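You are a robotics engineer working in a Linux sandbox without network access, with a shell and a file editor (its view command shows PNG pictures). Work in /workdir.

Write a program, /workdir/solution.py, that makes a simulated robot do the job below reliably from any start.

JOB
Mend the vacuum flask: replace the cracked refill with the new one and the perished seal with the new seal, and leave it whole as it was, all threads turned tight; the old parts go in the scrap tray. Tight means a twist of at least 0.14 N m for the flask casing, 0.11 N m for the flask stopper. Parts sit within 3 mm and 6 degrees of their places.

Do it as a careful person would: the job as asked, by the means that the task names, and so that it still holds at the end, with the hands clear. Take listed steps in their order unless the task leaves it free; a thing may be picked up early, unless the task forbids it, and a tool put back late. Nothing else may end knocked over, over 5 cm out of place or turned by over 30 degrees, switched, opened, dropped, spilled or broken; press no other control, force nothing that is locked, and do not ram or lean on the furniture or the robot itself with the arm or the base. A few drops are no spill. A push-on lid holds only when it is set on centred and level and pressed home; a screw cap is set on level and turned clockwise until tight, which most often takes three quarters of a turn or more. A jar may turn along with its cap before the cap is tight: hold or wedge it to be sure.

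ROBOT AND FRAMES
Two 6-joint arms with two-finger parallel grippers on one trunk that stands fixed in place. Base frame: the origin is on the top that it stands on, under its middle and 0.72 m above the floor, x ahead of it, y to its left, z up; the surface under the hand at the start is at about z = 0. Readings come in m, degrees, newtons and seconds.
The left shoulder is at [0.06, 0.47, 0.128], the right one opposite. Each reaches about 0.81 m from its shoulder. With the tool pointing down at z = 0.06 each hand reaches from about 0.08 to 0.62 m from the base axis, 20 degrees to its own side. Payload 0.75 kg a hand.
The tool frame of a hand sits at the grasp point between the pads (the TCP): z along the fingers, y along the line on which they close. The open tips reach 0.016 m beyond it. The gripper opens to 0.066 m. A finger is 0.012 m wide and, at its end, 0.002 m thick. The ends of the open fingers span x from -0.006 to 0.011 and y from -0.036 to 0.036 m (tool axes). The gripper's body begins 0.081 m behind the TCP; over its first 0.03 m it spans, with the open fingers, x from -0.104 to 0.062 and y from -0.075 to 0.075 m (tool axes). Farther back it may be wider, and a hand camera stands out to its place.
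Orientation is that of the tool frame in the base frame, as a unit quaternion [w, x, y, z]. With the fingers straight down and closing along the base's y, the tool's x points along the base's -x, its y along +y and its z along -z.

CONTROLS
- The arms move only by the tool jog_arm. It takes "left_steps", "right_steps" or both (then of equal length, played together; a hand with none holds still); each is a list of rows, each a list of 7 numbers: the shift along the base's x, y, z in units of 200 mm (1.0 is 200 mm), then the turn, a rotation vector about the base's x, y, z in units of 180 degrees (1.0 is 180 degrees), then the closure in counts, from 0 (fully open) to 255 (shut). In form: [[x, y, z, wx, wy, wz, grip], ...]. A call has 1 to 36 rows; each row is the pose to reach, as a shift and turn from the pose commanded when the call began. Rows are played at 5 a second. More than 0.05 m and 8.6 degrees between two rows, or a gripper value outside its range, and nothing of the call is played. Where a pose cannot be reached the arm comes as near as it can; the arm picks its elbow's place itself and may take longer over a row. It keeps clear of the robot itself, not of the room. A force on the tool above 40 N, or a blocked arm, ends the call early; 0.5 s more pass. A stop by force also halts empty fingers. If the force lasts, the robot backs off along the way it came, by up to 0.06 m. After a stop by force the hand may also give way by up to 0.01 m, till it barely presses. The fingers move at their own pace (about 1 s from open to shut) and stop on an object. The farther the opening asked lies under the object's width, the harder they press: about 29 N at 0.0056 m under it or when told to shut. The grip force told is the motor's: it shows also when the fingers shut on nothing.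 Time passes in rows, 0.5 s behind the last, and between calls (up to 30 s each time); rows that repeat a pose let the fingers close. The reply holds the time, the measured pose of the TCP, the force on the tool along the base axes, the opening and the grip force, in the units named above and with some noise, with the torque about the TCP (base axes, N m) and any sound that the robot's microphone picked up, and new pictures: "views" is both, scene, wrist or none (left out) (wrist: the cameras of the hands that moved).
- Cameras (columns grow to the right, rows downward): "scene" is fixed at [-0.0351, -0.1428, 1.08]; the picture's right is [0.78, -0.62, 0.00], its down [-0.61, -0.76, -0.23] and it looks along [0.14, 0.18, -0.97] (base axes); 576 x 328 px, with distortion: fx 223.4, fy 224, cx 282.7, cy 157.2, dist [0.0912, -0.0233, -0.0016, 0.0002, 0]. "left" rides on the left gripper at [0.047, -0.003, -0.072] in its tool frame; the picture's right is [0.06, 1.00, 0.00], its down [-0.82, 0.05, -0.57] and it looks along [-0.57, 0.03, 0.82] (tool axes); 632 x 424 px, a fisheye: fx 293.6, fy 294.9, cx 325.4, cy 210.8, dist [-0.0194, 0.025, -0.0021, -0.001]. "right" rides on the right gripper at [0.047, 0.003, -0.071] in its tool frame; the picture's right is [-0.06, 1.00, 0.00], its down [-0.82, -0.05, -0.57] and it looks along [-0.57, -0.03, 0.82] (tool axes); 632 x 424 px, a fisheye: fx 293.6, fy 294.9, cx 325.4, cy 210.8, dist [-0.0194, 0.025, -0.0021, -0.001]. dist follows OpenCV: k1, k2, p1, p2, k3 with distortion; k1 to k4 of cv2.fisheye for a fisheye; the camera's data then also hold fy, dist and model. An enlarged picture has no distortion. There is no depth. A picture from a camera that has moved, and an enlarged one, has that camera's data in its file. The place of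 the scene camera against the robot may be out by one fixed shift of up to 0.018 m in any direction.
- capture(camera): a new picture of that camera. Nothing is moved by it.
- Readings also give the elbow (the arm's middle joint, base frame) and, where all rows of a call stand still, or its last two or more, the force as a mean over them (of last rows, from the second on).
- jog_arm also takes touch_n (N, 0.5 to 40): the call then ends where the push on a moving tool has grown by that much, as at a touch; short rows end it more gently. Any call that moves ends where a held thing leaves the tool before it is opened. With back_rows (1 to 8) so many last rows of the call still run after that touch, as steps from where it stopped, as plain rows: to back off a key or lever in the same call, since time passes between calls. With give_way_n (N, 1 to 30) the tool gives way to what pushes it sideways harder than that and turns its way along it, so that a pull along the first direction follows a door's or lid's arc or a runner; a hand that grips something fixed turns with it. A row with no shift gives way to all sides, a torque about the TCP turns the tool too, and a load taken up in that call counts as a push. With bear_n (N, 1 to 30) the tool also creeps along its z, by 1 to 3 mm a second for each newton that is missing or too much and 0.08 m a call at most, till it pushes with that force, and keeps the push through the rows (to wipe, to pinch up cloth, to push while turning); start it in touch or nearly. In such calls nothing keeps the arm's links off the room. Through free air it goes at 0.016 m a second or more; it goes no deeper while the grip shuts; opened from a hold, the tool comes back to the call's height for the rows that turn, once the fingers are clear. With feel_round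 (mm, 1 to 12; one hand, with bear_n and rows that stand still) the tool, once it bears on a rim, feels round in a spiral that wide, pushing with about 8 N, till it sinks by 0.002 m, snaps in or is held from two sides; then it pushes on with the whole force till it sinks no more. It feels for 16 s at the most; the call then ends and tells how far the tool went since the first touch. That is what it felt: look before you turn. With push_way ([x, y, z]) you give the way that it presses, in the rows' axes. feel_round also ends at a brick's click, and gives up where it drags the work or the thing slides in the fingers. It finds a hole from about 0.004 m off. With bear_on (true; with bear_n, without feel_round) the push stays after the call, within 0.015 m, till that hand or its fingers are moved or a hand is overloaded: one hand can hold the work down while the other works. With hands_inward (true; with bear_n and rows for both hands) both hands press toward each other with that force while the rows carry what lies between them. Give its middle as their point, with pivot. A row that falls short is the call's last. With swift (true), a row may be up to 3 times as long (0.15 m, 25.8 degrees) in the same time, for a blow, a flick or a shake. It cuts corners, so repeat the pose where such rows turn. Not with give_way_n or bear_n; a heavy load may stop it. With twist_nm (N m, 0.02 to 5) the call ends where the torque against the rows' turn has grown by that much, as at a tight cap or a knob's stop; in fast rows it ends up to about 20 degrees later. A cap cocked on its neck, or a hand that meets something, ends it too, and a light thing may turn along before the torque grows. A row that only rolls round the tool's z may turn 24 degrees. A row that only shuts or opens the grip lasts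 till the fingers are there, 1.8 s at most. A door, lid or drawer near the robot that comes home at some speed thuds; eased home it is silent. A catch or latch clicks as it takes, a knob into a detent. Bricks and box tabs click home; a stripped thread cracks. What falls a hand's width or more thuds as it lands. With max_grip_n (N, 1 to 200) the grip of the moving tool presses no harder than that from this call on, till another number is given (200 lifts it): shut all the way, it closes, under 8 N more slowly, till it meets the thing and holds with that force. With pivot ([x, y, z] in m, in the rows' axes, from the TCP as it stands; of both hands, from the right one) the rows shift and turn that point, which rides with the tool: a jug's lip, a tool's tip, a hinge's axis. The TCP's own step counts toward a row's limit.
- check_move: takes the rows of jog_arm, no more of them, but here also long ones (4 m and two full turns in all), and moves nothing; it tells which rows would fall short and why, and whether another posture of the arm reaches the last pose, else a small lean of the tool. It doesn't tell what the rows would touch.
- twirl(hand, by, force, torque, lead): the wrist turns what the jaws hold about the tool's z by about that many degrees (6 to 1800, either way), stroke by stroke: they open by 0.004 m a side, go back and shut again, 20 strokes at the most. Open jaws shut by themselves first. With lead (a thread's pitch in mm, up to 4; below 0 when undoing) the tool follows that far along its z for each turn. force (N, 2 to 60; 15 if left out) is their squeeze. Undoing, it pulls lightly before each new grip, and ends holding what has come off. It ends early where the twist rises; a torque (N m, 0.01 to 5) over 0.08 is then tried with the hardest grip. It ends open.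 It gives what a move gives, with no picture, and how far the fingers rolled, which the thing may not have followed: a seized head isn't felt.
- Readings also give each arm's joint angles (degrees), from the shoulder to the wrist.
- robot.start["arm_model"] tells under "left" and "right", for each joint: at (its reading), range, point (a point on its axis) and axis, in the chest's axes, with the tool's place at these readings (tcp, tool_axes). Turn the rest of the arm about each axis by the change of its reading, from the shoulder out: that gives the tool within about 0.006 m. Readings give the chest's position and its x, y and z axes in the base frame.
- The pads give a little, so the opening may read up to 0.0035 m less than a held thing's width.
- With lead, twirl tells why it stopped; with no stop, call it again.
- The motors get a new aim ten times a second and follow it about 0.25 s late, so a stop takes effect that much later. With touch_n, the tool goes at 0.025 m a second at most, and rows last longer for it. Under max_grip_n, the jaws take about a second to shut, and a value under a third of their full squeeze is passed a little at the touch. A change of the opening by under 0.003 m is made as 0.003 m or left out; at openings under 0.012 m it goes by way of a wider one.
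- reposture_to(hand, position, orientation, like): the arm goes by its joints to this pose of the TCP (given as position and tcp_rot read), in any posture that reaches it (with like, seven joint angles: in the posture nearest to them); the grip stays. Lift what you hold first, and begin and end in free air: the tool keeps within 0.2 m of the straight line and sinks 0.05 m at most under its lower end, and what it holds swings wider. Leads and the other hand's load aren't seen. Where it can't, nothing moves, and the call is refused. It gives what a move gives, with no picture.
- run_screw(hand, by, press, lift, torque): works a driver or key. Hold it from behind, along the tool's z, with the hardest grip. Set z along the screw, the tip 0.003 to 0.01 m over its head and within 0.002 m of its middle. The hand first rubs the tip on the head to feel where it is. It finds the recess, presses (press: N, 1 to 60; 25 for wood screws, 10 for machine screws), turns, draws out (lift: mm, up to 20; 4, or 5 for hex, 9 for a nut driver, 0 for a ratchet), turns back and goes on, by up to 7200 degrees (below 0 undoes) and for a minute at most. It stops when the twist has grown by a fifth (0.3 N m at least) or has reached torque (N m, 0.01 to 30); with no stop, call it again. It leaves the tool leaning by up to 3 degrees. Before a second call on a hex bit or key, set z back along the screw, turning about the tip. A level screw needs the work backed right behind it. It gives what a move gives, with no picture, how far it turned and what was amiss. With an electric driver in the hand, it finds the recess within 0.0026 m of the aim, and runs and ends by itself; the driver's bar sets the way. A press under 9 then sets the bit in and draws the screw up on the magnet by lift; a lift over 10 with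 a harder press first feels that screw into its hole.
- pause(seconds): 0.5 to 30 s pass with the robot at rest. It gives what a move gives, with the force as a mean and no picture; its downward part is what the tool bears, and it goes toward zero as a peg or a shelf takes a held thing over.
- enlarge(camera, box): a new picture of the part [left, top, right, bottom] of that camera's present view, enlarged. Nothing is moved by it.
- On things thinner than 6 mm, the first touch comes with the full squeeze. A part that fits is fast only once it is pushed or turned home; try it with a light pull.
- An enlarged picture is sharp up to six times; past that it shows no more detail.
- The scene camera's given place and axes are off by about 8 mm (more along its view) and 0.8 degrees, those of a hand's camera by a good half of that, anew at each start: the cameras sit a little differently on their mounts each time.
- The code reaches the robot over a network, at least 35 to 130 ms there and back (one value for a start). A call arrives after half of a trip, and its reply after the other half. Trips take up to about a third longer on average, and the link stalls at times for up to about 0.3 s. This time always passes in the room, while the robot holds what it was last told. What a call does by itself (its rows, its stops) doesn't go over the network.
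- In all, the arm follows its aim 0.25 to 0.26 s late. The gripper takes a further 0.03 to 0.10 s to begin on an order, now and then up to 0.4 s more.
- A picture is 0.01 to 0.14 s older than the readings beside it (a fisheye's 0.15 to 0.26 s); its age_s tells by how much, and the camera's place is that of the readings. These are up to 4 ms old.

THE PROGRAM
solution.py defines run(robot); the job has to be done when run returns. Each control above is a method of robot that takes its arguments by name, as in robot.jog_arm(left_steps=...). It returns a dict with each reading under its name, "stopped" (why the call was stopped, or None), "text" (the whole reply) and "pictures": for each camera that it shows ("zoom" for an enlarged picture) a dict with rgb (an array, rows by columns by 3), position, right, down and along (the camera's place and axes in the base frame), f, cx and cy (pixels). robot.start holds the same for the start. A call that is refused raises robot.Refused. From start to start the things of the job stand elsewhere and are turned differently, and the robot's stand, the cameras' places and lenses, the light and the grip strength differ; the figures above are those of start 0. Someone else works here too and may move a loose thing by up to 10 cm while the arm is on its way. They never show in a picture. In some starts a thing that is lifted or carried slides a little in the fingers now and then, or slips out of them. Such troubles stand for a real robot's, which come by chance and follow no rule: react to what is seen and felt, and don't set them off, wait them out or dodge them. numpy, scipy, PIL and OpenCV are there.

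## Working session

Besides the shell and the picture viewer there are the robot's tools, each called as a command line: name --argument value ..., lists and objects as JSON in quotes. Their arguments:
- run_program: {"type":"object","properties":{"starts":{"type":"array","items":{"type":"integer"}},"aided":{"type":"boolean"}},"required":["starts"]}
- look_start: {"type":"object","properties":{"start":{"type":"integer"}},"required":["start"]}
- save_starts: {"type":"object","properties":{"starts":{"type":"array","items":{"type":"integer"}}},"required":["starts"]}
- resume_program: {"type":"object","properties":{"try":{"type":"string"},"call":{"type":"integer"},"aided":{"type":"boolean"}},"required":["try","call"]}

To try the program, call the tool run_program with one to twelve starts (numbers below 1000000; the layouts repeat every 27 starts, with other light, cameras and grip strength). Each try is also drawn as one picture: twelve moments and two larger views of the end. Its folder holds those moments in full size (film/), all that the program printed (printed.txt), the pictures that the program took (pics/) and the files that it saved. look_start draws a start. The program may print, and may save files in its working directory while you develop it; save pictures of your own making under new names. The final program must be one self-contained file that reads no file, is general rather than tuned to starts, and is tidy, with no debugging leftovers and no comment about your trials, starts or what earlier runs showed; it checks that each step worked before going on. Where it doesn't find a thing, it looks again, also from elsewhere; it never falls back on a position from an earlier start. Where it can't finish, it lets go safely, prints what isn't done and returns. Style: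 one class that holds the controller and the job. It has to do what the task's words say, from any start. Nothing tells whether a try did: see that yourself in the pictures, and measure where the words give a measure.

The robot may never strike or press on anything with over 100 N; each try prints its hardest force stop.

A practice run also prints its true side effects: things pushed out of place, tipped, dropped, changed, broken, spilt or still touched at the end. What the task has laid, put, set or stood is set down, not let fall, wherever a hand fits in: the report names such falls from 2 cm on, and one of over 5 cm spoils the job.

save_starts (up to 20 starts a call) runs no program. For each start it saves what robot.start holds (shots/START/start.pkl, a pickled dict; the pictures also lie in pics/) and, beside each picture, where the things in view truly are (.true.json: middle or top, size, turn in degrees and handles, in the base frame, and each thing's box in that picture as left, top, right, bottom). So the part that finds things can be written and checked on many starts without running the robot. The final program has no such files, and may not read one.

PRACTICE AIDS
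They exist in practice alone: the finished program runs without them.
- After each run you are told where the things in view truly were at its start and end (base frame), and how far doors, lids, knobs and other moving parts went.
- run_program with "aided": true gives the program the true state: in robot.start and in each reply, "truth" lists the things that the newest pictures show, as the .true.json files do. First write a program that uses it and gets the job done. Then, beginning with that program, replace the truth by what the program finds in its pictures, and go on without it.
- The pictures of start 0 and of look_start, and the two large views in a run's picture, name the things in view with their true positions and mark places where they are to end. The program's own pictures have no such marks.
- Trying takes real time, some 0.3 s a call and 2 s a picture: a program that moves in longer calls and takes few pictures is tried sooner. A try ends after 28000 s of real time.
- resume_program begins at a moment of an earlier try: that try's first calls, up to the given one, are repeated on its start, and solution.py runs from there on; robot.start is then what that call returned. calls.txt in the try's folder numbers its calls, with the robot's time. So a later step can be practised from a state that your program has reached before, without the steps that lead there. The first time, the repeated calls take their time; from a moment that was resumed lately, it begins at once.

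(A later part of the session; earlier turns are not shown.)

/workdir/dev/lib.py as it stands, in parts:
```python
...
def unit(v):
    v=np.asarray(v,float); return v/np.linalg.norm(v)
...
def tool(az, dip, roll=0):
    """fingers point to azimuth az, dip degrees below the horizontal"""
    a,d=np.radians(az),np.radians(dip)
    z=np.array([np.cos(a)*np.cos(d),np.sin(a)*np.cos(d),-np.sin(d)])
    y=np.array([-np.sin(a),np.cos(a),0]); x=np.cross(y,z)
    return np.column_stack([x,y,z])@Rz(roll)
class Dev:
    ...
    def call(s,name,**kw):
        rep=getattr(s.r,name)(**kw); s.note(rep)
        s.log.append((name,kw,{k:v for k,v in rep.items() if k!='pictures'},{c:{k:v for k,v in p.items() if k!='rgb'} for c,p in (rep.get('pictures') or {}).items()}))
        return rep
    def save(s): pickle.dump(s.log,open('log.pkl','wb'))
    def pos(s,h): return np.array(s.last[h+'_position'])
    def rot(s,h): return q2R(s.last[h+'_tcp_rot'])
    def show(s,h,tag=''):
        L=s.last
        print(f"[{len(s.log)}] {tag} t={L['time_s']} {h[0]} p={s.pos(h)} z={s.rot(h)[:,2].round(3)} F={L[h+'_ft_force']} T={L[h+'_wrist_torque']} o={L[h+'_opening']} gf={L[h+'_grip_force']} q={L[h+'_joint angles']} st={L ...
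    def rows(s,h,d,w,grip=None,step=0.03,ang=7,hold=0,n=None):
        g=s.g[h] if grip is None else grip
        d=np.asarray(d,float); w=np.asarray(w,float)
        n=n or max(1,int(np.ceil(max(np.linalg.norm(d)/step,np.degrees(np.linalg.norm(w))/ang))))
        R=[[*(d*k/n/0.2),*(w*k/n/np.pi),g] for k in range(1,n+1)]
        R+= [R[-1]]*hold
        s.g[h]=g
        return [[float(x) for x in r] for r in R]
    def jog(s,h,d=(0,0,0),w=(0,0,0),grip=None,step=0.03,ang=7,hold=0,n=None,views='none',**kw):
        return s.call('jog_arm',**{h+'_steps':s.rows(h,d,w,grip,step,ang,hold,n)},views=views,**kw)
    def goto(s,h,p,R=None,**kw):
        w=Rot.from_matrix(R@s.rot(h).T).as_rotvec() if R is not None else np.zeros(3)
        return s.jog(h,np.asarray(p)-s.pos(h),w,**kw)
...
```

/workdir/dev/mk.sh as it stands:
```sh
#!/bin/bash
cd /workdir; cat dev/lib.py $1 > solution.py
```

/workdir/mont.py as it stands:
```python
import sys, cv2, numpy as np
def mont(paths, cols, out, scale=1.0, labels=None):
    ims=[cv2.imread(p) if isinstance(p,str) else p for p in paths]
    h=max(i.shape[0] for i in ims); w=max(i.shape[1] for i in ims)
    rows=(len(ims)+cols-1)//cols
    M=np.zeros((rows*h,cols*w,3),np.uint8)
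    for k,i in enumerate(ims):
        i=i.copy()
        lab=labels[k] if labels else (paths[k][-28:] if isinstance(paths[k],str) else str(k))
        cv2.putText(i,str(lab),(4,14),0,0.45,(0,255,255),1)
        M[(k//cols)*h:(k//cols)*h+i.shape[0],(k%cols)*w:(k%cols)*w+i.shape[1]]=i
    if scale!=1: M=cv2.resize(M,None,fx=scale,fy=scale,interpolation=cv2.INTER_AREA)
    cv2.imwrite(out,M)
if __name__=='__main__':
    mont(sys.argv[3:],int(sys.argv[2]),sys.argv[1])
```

View /workdir/v/a.png

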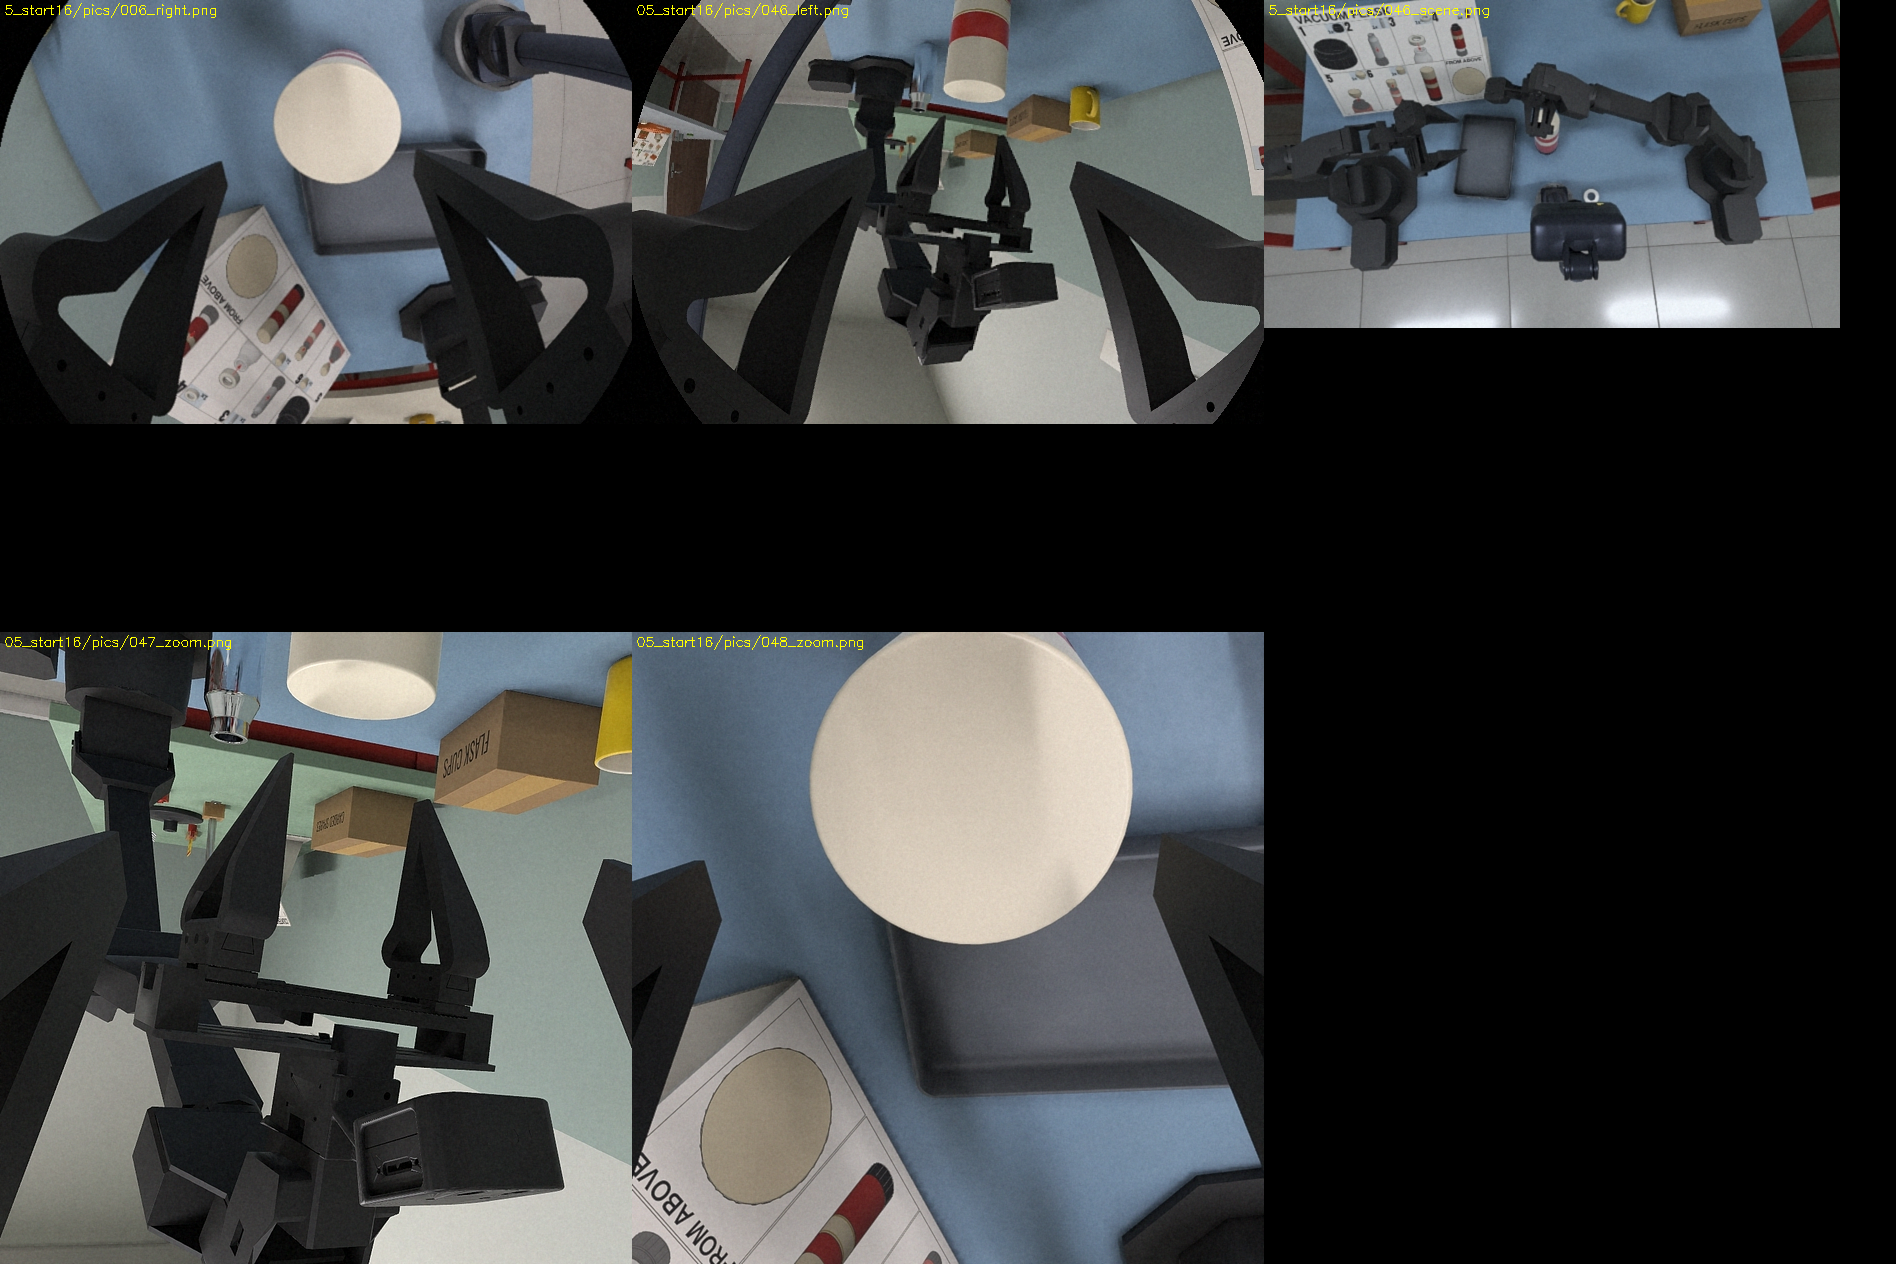

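```bash
cd /workdir; cat >> dev/lib.py <<'E'
CAM={'left':np.array([0.047,-0.003,-0.072]),'right':np.array([0.047,0.003,-0.071])}
SH={'left':np.array([0.06,0.47,0.128]),'right':np.array([0.06,-0.47,0.128])}
def azim(h,c): return float(np.degrees(np.arctan2(c[1]-SH[h][1],c[0]-SH[h][0])))
def hv(az): return np.array([np.cos(np.radians(az)),np.sin(np.radians(az)),0])
class View:
    def __init__(s,p):
        s.rgb=p.get('rgb'); s.o=np.array(p['position'],float)
        M=np.column_stack([p['right'],p['down'],p['along']]); u,_,vt=np.linalg.svd(M); s.R=u@vt
        s.f=p['f']; s.fy=p.get('fy',p['f']); s.cx=p['cx']; s.cy=p['cy']; s.model=p.get('model'); s.dist=np.array(p.get('dist',[0]*5),float)
    def project(s,P):
        c=(np.asarray(P,float)-s.o)@s.R
        x,y,z=c[...,0],c[...,1],c[...,2]
        if s.model=='fisheye':
            r=np.hypot(x,y)+1e-12; t=np.arctan2(r,z); k=s.dist; t2=t*t
            d=t*(1+t2*(k[0]+t2*(k[1]+t2*(k[2]+t2*k[3]))))/r
            u,v=x*d,y*d
        else:
            z=np.maximum(z,1e-4); u,v=x/z,y/z
            if s.model:
                k1,k2,p1,p2,k3=s.dist; r2=u*u+v*v; g=1+r2*(k1+r2*(k2+r2*k3))
                u,v=u*g+2*p1*u*v+p2*(r2+2*u*u),v*g+p1*(r2+2*v*v)+2*p2*u*v
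        return np.stack([s.f*u+s.cx,s.fy*v+s.cy],-1)
    def ray(s,px):
        px=np.asarray(px,float); u=(px[...,0]-s.cx)/s.f; v=(px[...,1]-s.cy)/s.fy
        if s.model=='fisheye':
            d=np.hypot(u,v)+1e-12; t=d.copy(); k=s.dist
            for _ in range(8):
                t2=t*t; t=d/(1+t2*(k[0]+t2*(k[1]+t2*(k[2]+t2*k[3]))))
            c=np.stack([u/d*np.sin(t),v/d*np.sin(t),np.cos(t)],-1)
        else:
            x,y=u,v
            if s.model:
                k1,k2,p1,p2,k3=s.dist
                for _ in range(12):
                    r2=x*x+y*y; g=1+r2*(k1+r2*(k2+r2*k3))
                    x,y=(u-2*p1*x*y-p2*(r2+2*x*x))/g,(v-p1*(r2+2*y*y)-2*p2*x*y)/g
            c=np.stack([x,y,np.ones_like(x)],-1); c/=np.linalg.norm(c,axis=-1,keepdims=True)
        return c@s.R.T
def zoom_at(b,cam,P,half):
    v=View(b.call('capture',camera=cam)['pictures'][cam]); u=v.project(P)
    H,W=v.rgb.shape[:2]
    box=[int(max(0,u[0]-half)),int(max(0,u[1]-half)),int(min(W,u[0]+half)),int(min(H,u[1]+half))]
    return b.call('enlarge',camera=cam,box=box)
E
cat > dev/e2.py <<'E'
def run(robot):
    b=Dev(robot)
    c=np.array(b.truth['flask casing']['centre']); rf=np.array(b.truth['new refill']['centre']); sl=np.array(b.truth['new seal']['centre'])
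    az=azim('left',c); R=tool(az,35)
    def campose(h,o,R): return o-R@CAM[h]
    b.goto('left',campose('left',np.array([c[0],c[1],0.25])-0.22*hv(az),R),R)
    b.goto('left',campose('left',np.array([c[0],c[1],0.11])-0.25*hv(az),R),R); b.show('left')
    zoom_at(b,'left',[c[0],c[1],0.1],130)
    zoom_at(b,'left',[c[0],c[1],0.02],53)
    zoom_at(b,'left',[c[0],c[1],0.17],53)
    az=azim('right',rf)-60; R=tool(az,35)
    b.goto('right',[0.3,-0.4,0.3],tool(60,60))
    R=tool(125,35)
    p=campose('right',np.array([rf[0],rf[1],0.10])-0.2*hv(125),R)
    r=b.call('check_move',right_steps=b.rows('right',p-b.pos('right'),Rot.from_matrix(R@b.rot('right').T).as_rotvec())); print(r['text'])
    R=tool(azim('right',sl),90)
    b.goto('right',[rf[0],rf[1],0.25],R)
    b.goto('right',[rf[0],rf[1],0.2],R)
    zoom_at(b,'right',[rf[0],rf[1],0.12],70)
    b.goto('right',[sl[0],sl[1],0.22],R)
    b.goto('right',[sl[0],sl[1],0.06],R); b.show('right')
    zoom_at(b,'right',sl,70)
    b.goto('right',[sl[0],sl[1],0.22],R)
    zoom_at(b,'scene',rf,30)
    b.save()
E
dev/mk.sh dev/e2.py
```

```text
(no output)
```

run_program --starts '[16]' --aided true

```text
start 16: the program ran to its end; ended at 17 s after 21 calls; force stops 0; side effects: none; picture: runs/006_start16/film.png
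truly, at the start (base frame, m): flask foot middle [0.167, 0.01, 0.018], turned -32.0 degrees; new refill middle [0.149, -0.287, 0.073], turned 69.0 degrees; new seal middle [0.011, -0.101, 0.006], turned 132.0 degrees; flask casing middle [0.167, 0.01, 0.103], turned -32.0 degrees; flask cup middle [0.167, 0.01, 0.179], turned -32.0 degrees; scrap tray top [0.14, 0.177, 0.004], turned -99.0 degrees; leaflet middle [0.396, 0.365, 0.133], turned -86.0 degrees; scrap tray middle [0.14, 0.177, 0.015], turned -99.0 degrees; carton of flask cups middle [0.54, -0.5, 0.045], turned -85.0 degrees; mug middle [0.55, -0.27, 0.048], turned 110.0 degrees
truly, at the end (base frame, m): flask foot middle [0.167, 0.01, 0.018], turned -32.0 degrees; new refill middle [0.149, -0.287, 0.073], turned 69.0 degrees; new seal middle [0.011, -0.101, 0.006], turned 132.0 degrees; flask casing middle [0.167, 0.01, 0.103], turned -32.0 degrees; flask cup middle [0.167, 0.01, 0.179], turned -32.0 degrees; scrap tray top [0.14, 0.177, 0.004], turned -99.0 degrees; scrap tray middle [0.14, 0.177, 0.015], turned -99.0 degrees; leaflet middle [0.396, 0.365, 0.133], turned -86.0 degrees
[2]  t=5.3 l p=[0.1333 0.1666 0.1392] z=[ 0.191 -0.802 -0.566] F=[1.5, 0.0, 3.2] T=[0.15, 0.01, -0.08] o=0.066 gf=0.1 q=[76.2, -31.1, 0.0, 154.1, 15.2, 1.6, -15.6] st=None
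every row is in reach
[16]  t=15.6 r p=[ 0.0121 -0.0991  0.1301] z=[ 0.004  0.004 -1.   ] F=[0.1, -0.2, 2.9] T=[-0.01, 0.03, -0.07] o=0.066 gf=0.0 q=[97.5, 5.4, 0.0, 102.3, -0.3, 72.2, 0.6] st=None
```

```bash
cd /workdir; ls runs/006_start16/pics; python3 mont.py v/a.png 3 $(ls runs/006_start16/pics/*zoom.png)
```

```text
000_left.json
000_left.png
000_right.json
000_right.png
000_scene.json
000_scene.png
004_left.json
004_left.png
005_zoom.json
005_zoom.png
006_left.json
006_left.png
007_zoom.json
007_zoom.png
008_left.json
008_left.png
009_zoom.json
009_zoom.png
015_right.json
015_right.png
016_zoom.json
016_zoom.png
019_right.json
019_right.png
021_zoom.json
021_zoom.png
023_scene.json
023_scene.png
024_zoom.json
024_zoom.png
```

View /workdir/v/a.png

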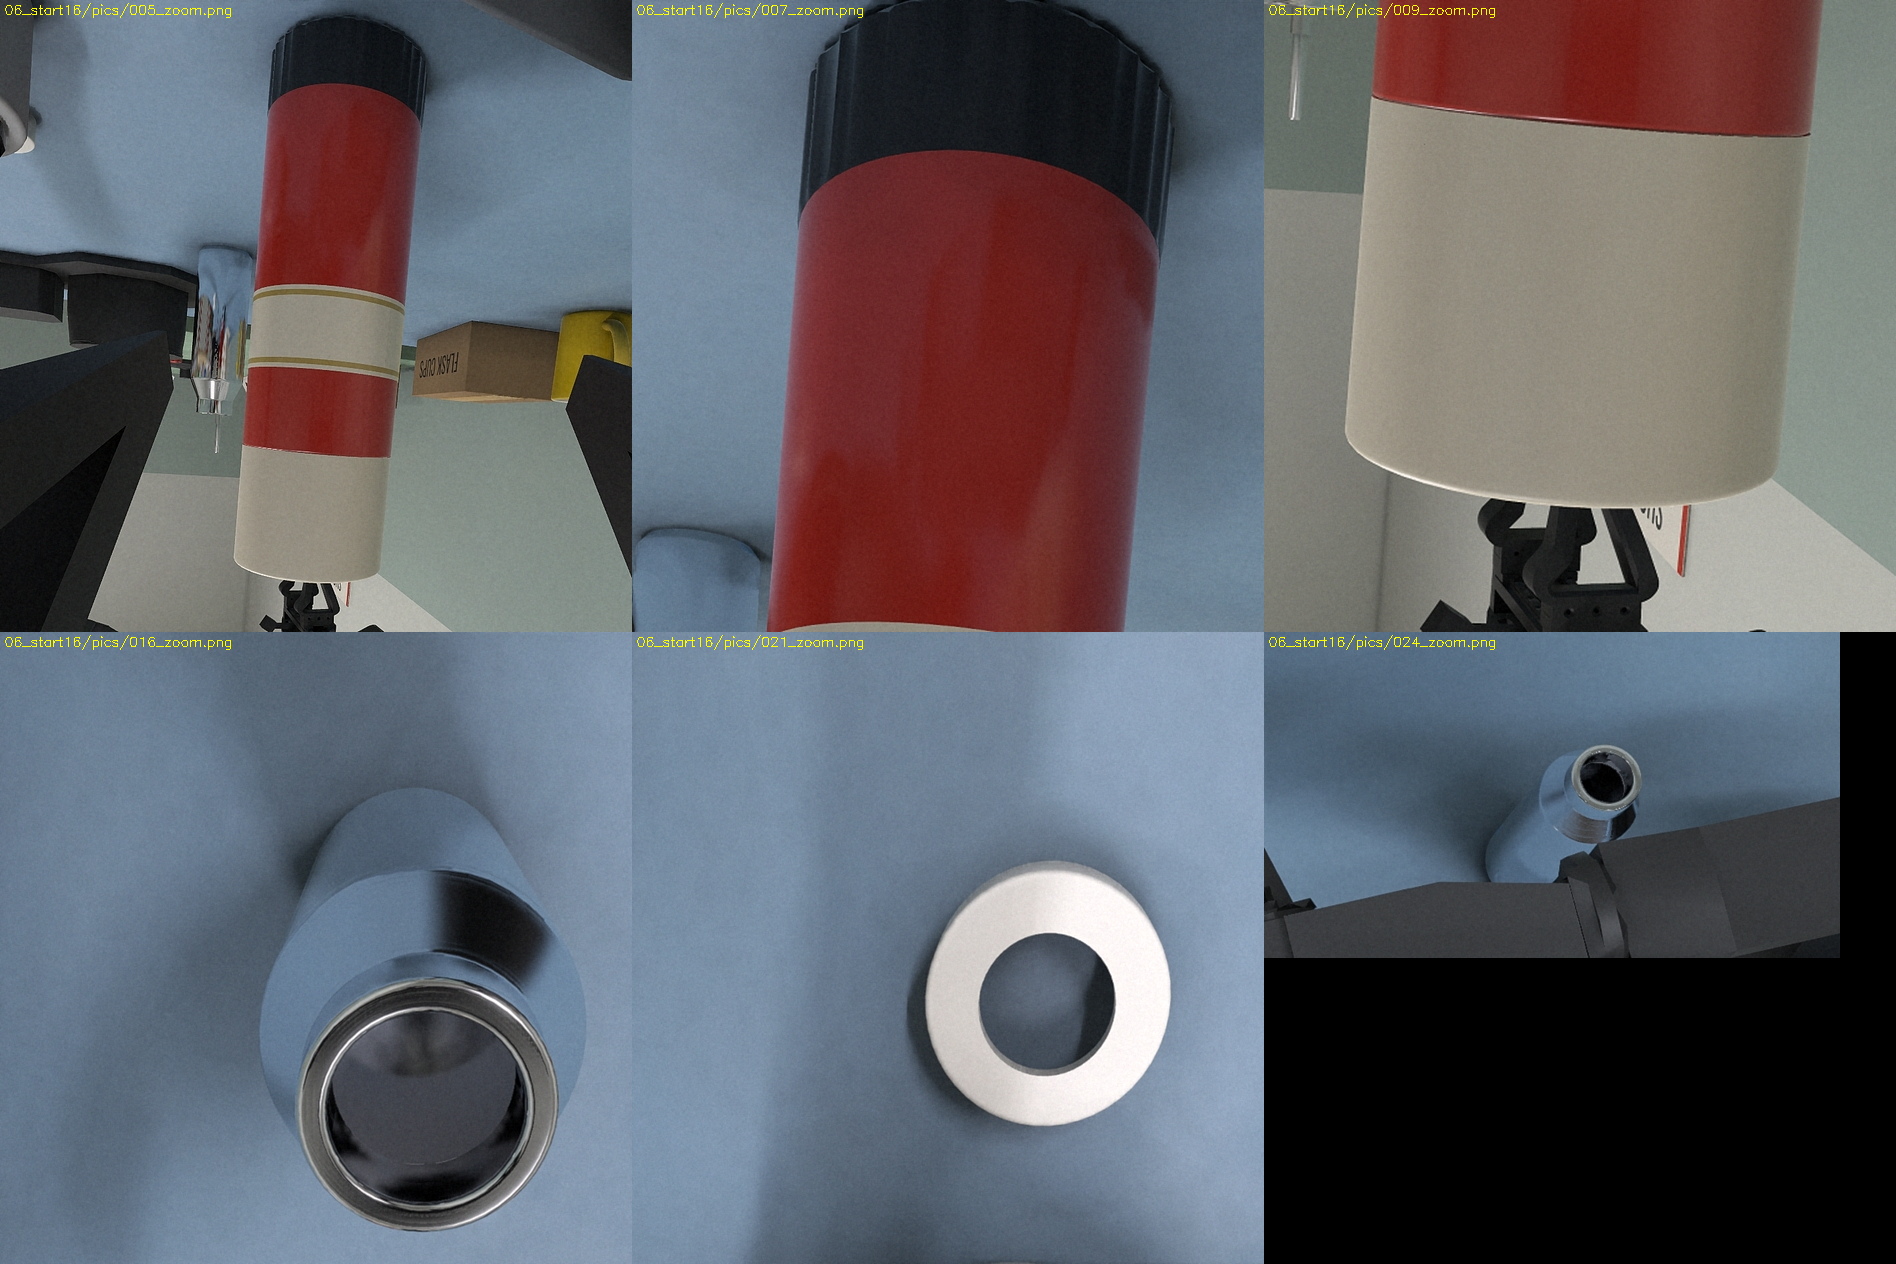

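```bash
cd /workdir; cat > dev/fit.py <<'E'
from scipy.optimize import least_squares
def frame(axis):
    a=unit(axis); u=unit(np.cross(a,[1,0,0] if abs(a[0])<0.9 else [0,1,0])); return u,np.cross(a,u),a
def outline(shape,base,axis,eye,n=48):
    """points and tangents of the visible rims and flanks; ids tell the feature"""
    u,v,a=frame(axis); e=eye-base; ez=e@a; er=np.hypot(e@u,e@v); ph=np.arctan2(e@v,e@u)
    P=[];T=[];I=[]
    th=ph+np.linspace(0,2*np.pi,n,endpoint=False)+np.pi/n
    rad=np.outer(np.cos(th),u)+np.outer(np.sin(th),v); tan=np.outer(-np.sin(th),u)+np.outer(np.cos(th),v)
    for k,(r,z) in enumerate(shape['rings']):
        P.append(base+r*rad+z*a); T.append(tan); I.append(np.full(n,k))
    for k,(r0,z0,r1,z1) in enumerate(shape['sides']):
        c=(r0+(r1-r0)/(z1-z0)*(ez-z0))/max(er,1e-6)
        m=max(3,int((z1-z0)/0.004)); t=(np.arange(m)+0.5)/m
        for sg in(-1,1):
            an=ph+sg*np.arccos(np.clip(c,-1,1)); d=np.cos(an)*u+np.sin(an)*v
            P.append(base+np.outer(r0+(r1-r0)*t,d)+np.outer(z0+(z1-z0)*t,a)); T.append(np.tile(unit((r1-r0)*d+(z1-z0)*a),(m,1)))
            I.append(np.full(m,100+k if abs(c)<0.98 else -1))
    return np.vstack(P),np.vstack(T),np.concatenate(I)
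def hidden(shape,base,axis,eye,P,slack=0.0006):
    a=unit(axis); d=eye-P; d/=np.linalg.norm(d,axis=1,keepdims=True)
    s=np.concatenate([np.arange(0.001,0.02,0.001),np.arange(0.02,0.22,0.002)])
    Q=P[:,None]+d[:,None]*s[None,:,None]-base; z=Q@a; r=np.sqrt(np.maximum((Q*Q).sum(-1)-z*z,0))
    pr=np.array(shape['solid']); lim=np.interp(z,pr[:,1],pr[:,0],left=-1,right=-1)
    return ((r<lim-slack)&(z<pr[-1,1]-slack)&(z>pr[0,1]+slack)).any(1)
def prep(rgb,sig=0.8):
    return cv2.GaussianBlur(np.sqrt(rgb.astype(np.float32)/255),(0,0),sig)
def sample(img,xy):
    return cv2.remap(img,xy[...,0].astype(np.float32),xy[...,1].astype(np.float32),cv2.INTER_LINEAR,borderMode=cv2.BORDER_REPLICATE)
def normals(view,P,T):
    p=view.project(P); t=view.project(P+T*1e-4)-p; t/=np.linalg.norm(t,axis=1,keepdims=True)+1e-12
    return p,np.stack([-t[:,1],t[:,0]],1),t
def search(img,p,nrm,t,reach):
    s=np.arange(-reach-1,reach+1.01,0.5)
    prof=sum(sample(img,p[:,None]+s[None,:,None]*nrm[:,None]+k*t[:,None]) for k in(-2,-1,0,1,2))/5
    g=np.linalg.norm(prof[:,4:]-prof[:,:-4],axis=-1); s=s[2:-2]
    peak=np.zeros_like(g,bool); peak[:,1:-1]=(g[:,1:-1]>=g[:,:-2])&(g[:,1:-1]>g[:,2:])
    sc=np.where(peak,np.minimum(g,0.12+0.1*g)*np.exp(-0.5*(s/(0.7*reach))**2),0); k=np.clip(sc.argmax(1),1,len(s)-2); i=np.arange(len(p))
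    a,b_,c=g[i,k-1],g[i,k],g[i,k+1]; off=s[k]+0.5*np.clip(0.5*(a-c)/np.minimum(a-2*b_+c,-1e-9),-1,1)
    return off,np.where(sc[i,k]>0,b_,0)
def fit(views,shape,base,axis,reaches=(20,12,8,5,3,2),free_tilt=True,extra=None,draw=None):
    """extra: (function(params)->shape, x0)"""
    imgs=[prep(v.rgb) for v in views]
    base=np.array(base,float); u,v_,a=frame(axis)
    x=np.zeros(5+(len(extra[1]) if extra else 0))
    def pose(x): return base+x[:3]*1e-3, unit(a+(x[3]*u+x[4]*v_)*0.01), (extra[0](extra[1]+x[5:]*1e-3) if extra else shape)
    for reach in reaches:
        B,A,S=pose(x); obs=[]
        for V,img in zip(views,imgs):
            P,T,I=outline(S,B,A,V.o); p,nrm,t=normals(V,P,T); H,W=img.shape[:2]
            ok=(I>=0)&~hidden(S,B,A,V.o,P)&(p[:,0]>3)&(p[:,1]>3)&(p[:,0]<W-4)&(p[:,1]<H-4)
            off,g=search(img,p,nrm,t,reach); vis=ok.copy(); ok&=g>0.025
            obs.append((ok,p+off[:,None]*nrm,nrm,I,vis))
        def res(x):
            B,A,S=pose(x); out=[]
            for V,(ok,q,nrm,I,vis) in zip(views,obs):
                P=outline(S,B,A,V.o)[0]
                if len(P)!=len(ok): P=np.resize(P,(len(ok),3))
                out.append(((V.project(P[ok])-q[ok])*nrm[ok]).sum(1))
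            out.append(x[3:5]*(0.01 if free_tilt else 1000)); out.append(x[5:]*0.01)
            return np.concatenate(out)
        x=least_squares(res,x,loss='cauchy',f_scale=max(0.5,reach/5),max_nfev=15).x
    r=res(x); B,A,S=pose(x)
    info=dict(n=len(r),inl=float((np.abs(r)<1).sum()/max(1,sum(o[4].sum() for o in obs))),shape=(extra[1]+x[5:]*1e-3) if extra else None)
    if draw is not None:
        for V,(ok,q,nrm,I,vis) in zip(views,obs):
            im=cv2.cvtColor(V.rgb,cv2.COLOR_RGB2BGR).copy(); p=V.project(outline(S,B,A,V.o)[0])
            for k in np.nonzero(vis)[0]:
                good=ok[k] and abs((p[k]-q[k])@nrm[k])<1
                cv2.circle(im,(int(round(p[k,0]*8)),int(round(p[k,1]*8))),10,(0,255,0) if good else (255,0,255),-1,cv2.LINE_AA,3)
            draw.append(im)
    return B,A,info
def loadview(path):
    import json
    p=json.load(open(path.replace('.png','.json'))); p['rgb']=cv2.cvtColor(cv2.imread(path),cv2.COLOR_BGR2RGB); return View(p)
E
cat > t1.py <<'E'
exec(open('dev/lib.py').read()); exec(open('dev/fit.py').read())
from mont import mont
def flask(q):
    rf,rc,z1,z2,z3,z4,rcup=q
    return dict(rings=[(rf,0.0005),(0.031,0.024),(0.031,z1),(0.031,z2),(0.031,z3),(rcup-0.0003,z4-0.0003)],sides=[(rf,0.001,rf,0.023),(rc,0.025,rc,0.153),(rcup,0.157,rcup,0.2)],solid=[(0.031,0),(0.031,0.203)])
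q0=np.array([0.031,0.031,0.095,0.125,0.155,0.203,0.031])
d='runs/006_start16/pics/'
V=[loadview(d+f'00{k}_zoom.png') for k in (5,7,9)]
# rough start from hand-picked pixels
v=V[0]
top=v.o+v.ray([308,560])*0.27; bot=v.o+v.ray([348,55])*0.27
A=unit(top-bot); print(A,np.linalg.norm(top-bot))
dr=[]
S=flask(q0); S['rings']=[S['rings'][i] for i in(0,1,4,5)]
B,A,info=fit(V[:1],S,bot,A,reaches=(40,30,20,12,8,5,3,2),draw=dr); print(B,A,info)
def fl(q): 
    S=flask([q[0],0.031,q[1],q[2],q[3],q[4],q[5]]); return S
B,A,info=fit(V,None,B,A,reaches=(12,8,5,3,2),extra=(fl,q0[[0,2,3,4,5,6]]),draw=dr); print(B,A,np.degrees(np.arccos(A[2])),info)
mont(dr,2,'v/a.png')
E
python3 t1.py
```

```text
[ 0.0187 -0.2066  0.9782] 0.21020871305889888
[ 0.1681  0.0266 -0.014 ] [-0.0235 -0.0605  0.9979] {'n': 195, 'inl': 0.8316326530612245, 'shape': None}
[ 0.1684  0.0254 -0.0139] [-0.025  -0.0542  0.9982] 3.419775595007544 {'n': 382, 'inl': 0.7404761904761905, 'shape': array([0.0312, 0.0944, 0.1241, 0.1555, 0.2035, 0.031 ])}
```

View /workdir/v/a.png

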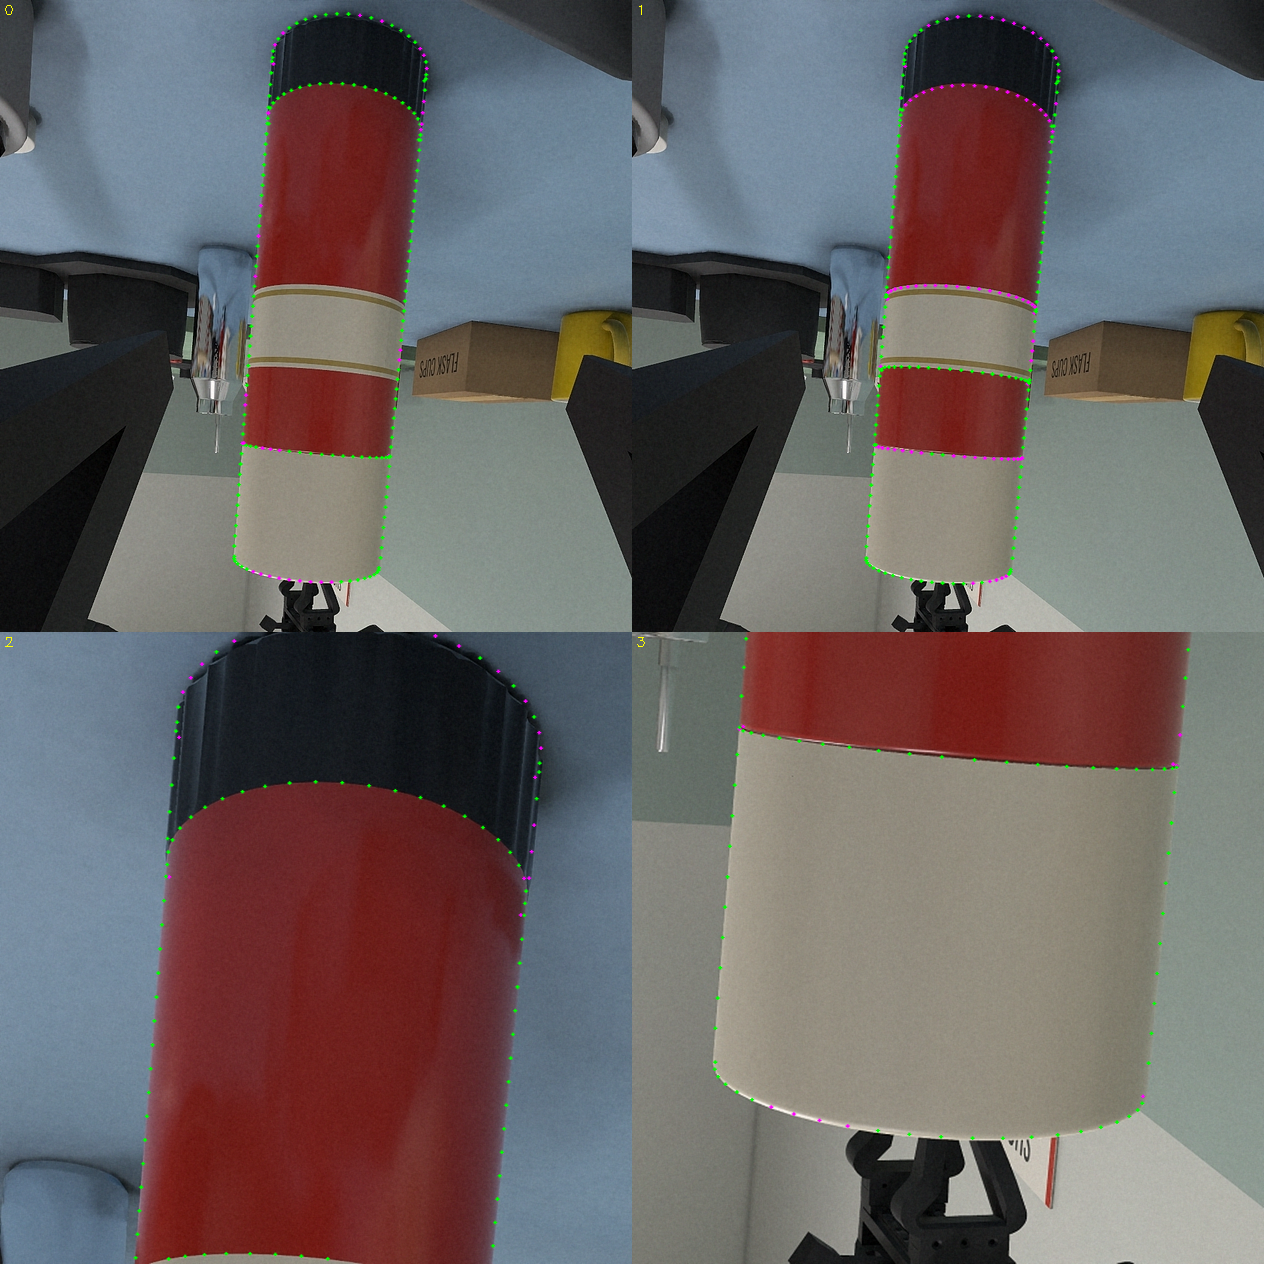

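```bash
cd /workdir; cat > dev/e3.py <<'E'
def run(robot):
    b=Dev(robot)
    R=tool(60,90)
    b.goto('right',[0.3,-0.25,0.12],R)
    for g in (0,60,128,200,255):
        b.jog('right',grip=g,hold=6); b.show('right')
        b.call('enlarge',camera='right',box=[190,90,460,260])
    b.call('enlarge',camera='right',box=[270,110,380,200])
    b.jog('right',grip=0,hold=6)
    b.goto('right',[0.3,-0.12,0.22],tool(0,90))
    b.goto('right',[0.3,-0.12,0.22],tool(0,90))
    R=tool(-90,35)
    b.goto('left',np.array([0.3,0.13,0.27])-R@CAM['left'],R); b.show('left'); b.show('right')
    zoom_at(b,'left',[0.3,-0.09,0.27],150)
    zoom_at(b,'left',[0.3,-0.09,0.23],60)
    b.goto('right',[0.3,-0.12,0.22],tool(90,90))
    b.goto('right',[0.3,-0.12,0.22],tool(90,90)); b.show('right')
    zoom_at(b,'left',[0.3,-0.12,0.27],150)
    zoom_at(b,'left',[0.3,-0.12,0.23],60)
    b.save()
E
dev/mk.sh dev/e3.py
```

```text
(no output)
```

run_program --starts '[16]' --aided true

```text
start 16: the program ran to its end; ended at 29 s after 26 calls; force stops 0; side effects: none; picture: runs/007_start16/film.png
truly, at the start (base frame, m): flask foot middle [0.167, 0.01, 0.018], turned -32.0 degrees; new refill middle [0.149, -0.287, 0.073], turned 69.0 degrees; new seal middle [0.011, -0.101, 0.006], turned 132.0 degrees; flask casing middle [0.167, 0.01, 0.103], turned -32.0 degrees; flask cup middle [0.167, 0.01, 0.179], turned -32.0 degrees; scrap tray top [0.14, 0.177, 0.004], turned -99.0 degrees; leaflet middle [0.396, 0.365, 0.133], turned -86.0 degrees; scrap tray middle [0.14, 0.177, 0.015], turned -99.0 degrees; carton of flask cups middle [0.54, -0.5, 0.045], turned -85.0 degrees; mug middle [0.55, -0.27, 0.048], turned 110.0 degrees
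truly, at the end (base frame, m): flask foot middle [0.167, 0.01, 0.018], turned -32.0 degrees; new refill middle [0.149, -0.287, 0.073], turned 69.0 degrees; new seal middle [0.011, -0.101, 0.006], turned 132.0 degrees; flask casing middle [0.167, 0.01, 0.103], turned -32.0 degrees; flask cup middle [0.167, 0.01, 0.179], turned -32.0 degrees; scrap tray top [0.14, 0.177, 0.004], turned -99.0 degrees; scrap tray middle [0.14, 0.177, 0.015], turned -99.0 degrees; mug middle [0.55, -0.27, 0.048], turned 110.0 degrees; leaflet middle [0.396, 0.365, 0.133], turned -86.0 degrees
[2]  t=4.8 r p=[ 0.2987 -0.2522  0.1205] z=[-0.001  0.006 -1.   ] F=[-0.6, -1.1, 1.4] T=[-0.1, 0.07, 0.01] o=0.066 gf=0.0 q=[42.2, -3.0, 0.0, 114.6, 0.3, 68.2, -17.4] st=None
[4]  t=7.1 r p=[ 0.2989 -0.252   0.1202] z=[ 0.001  0.005 -1.   ] F=[0.6, -1.0, 1.3] T=[-0.06, 0.11, -0.02] o=0.0499 gf=0.0 q=[42.2, -3.0, 0.0, 114.7, 0.3, 68.1, -17.6] st=None
[6]  t=9.4 r p=[ 0.2989 -0.252   0.1192] z=[ 0.002  0.001 -1.   ] F=[-1.5, -1.1, -0.3] T=[0.05, 0.0, 0.0] o=0.033 gf=0.0 q=[42.4, -2.8, 0.0, 114.7, 0.0, 68.1, -17.6] st=None
[8]  t=11.7 r p=[ 0.2989 -0.252   0.1192] z=[ 0.002  0.001 -1.   ] F=[-0.4, -1.0, -0.4] T=[0.06, 0.0, 0.03] o=0.0141 gf=0.1 q=[42.4, -2.8, 0.0, 114.7, 0.0, 68.1, -17.6] st=None
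[10]  t=14.0 r p=[ 0.2988 -0.252   0.1191] z=[ 0.002  0.001 -1.   ] F=[-0.8, -0.8, 0.0] T=[0.02, -0.04, 0.02] o=0.0 gf=25.3 q=[42.4, -2.8, 0.0, 114.7, 0.0, 68.1, -17.6] st=None
[16]  t=23.8 l p=[0.3013 0.0475 0.2627] z=[-0.013 -0.813 -0.583] F=[-2.8, 2.7, -1.1] T=[0.05, -0.09, 0.05] o=0.066 gf=0.2 q=[46.9, 0.2, 0.0, 99.1, 49.5, 47.9, -66.7] st=None
[16]  t=23.8 r p=[ 0.2986 -0.1183  0.2194] z=[-0.004 -0.004 -1.   ] F=[-1.7, -2.5, -2.2] T=[0.02, -0.06, -0.01] o=0.066 gf=0.0 q=[55.8, 13.1, 0.0, 74.5, 0.2, 92.7, 55.8] st=None
[22]  t=28.2 r p=[ 0.3029 -0.1195  0.2179] z=[-0.003 -0.003 -1.   ] F=[2.5, 2.0, 1.9] T=[-0.05, 0.05, 0.01] o=0.066 gf=0.1 q=[55.2, 13.5, 0.0, 74.3, 0.1, 92.5, -34.7] st=None
```

```bash
cd /workdir; python3 - <<'E'
import glob,cv2,numpy as np
from mont import mont
fs=sorted(glob.glob('runs/007_start16/pics/*zoom.png')); print(fs)
ims=[(np.power(cv2.imread(f)/255.,0.55)*255).astype(np.uint8) for f in fs]
mont([ims[i] for i in (0,2,5,6,7,8)],3,'v/a.png')
E
```

```text
['runs/007_start16/pics/003_zoom.png', 'runs/007_start16/pics/006_zoom.png', 'runs/007_start16/pics/008_zoom.png', 'runs/007_start16/pics/010_zoom.png', 'runs/007_start16/pics/013_zoom.png', 'runs/007_start16/pics/014_zoom.png', 'runs/007_start16/pics/021_zoom.png', 'runs/007_start16/pics/023_zoom.png', 'runs/007_start16/pics/028_zoom.png', 'runs/007_start16/pics/030_zoom.png']
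```

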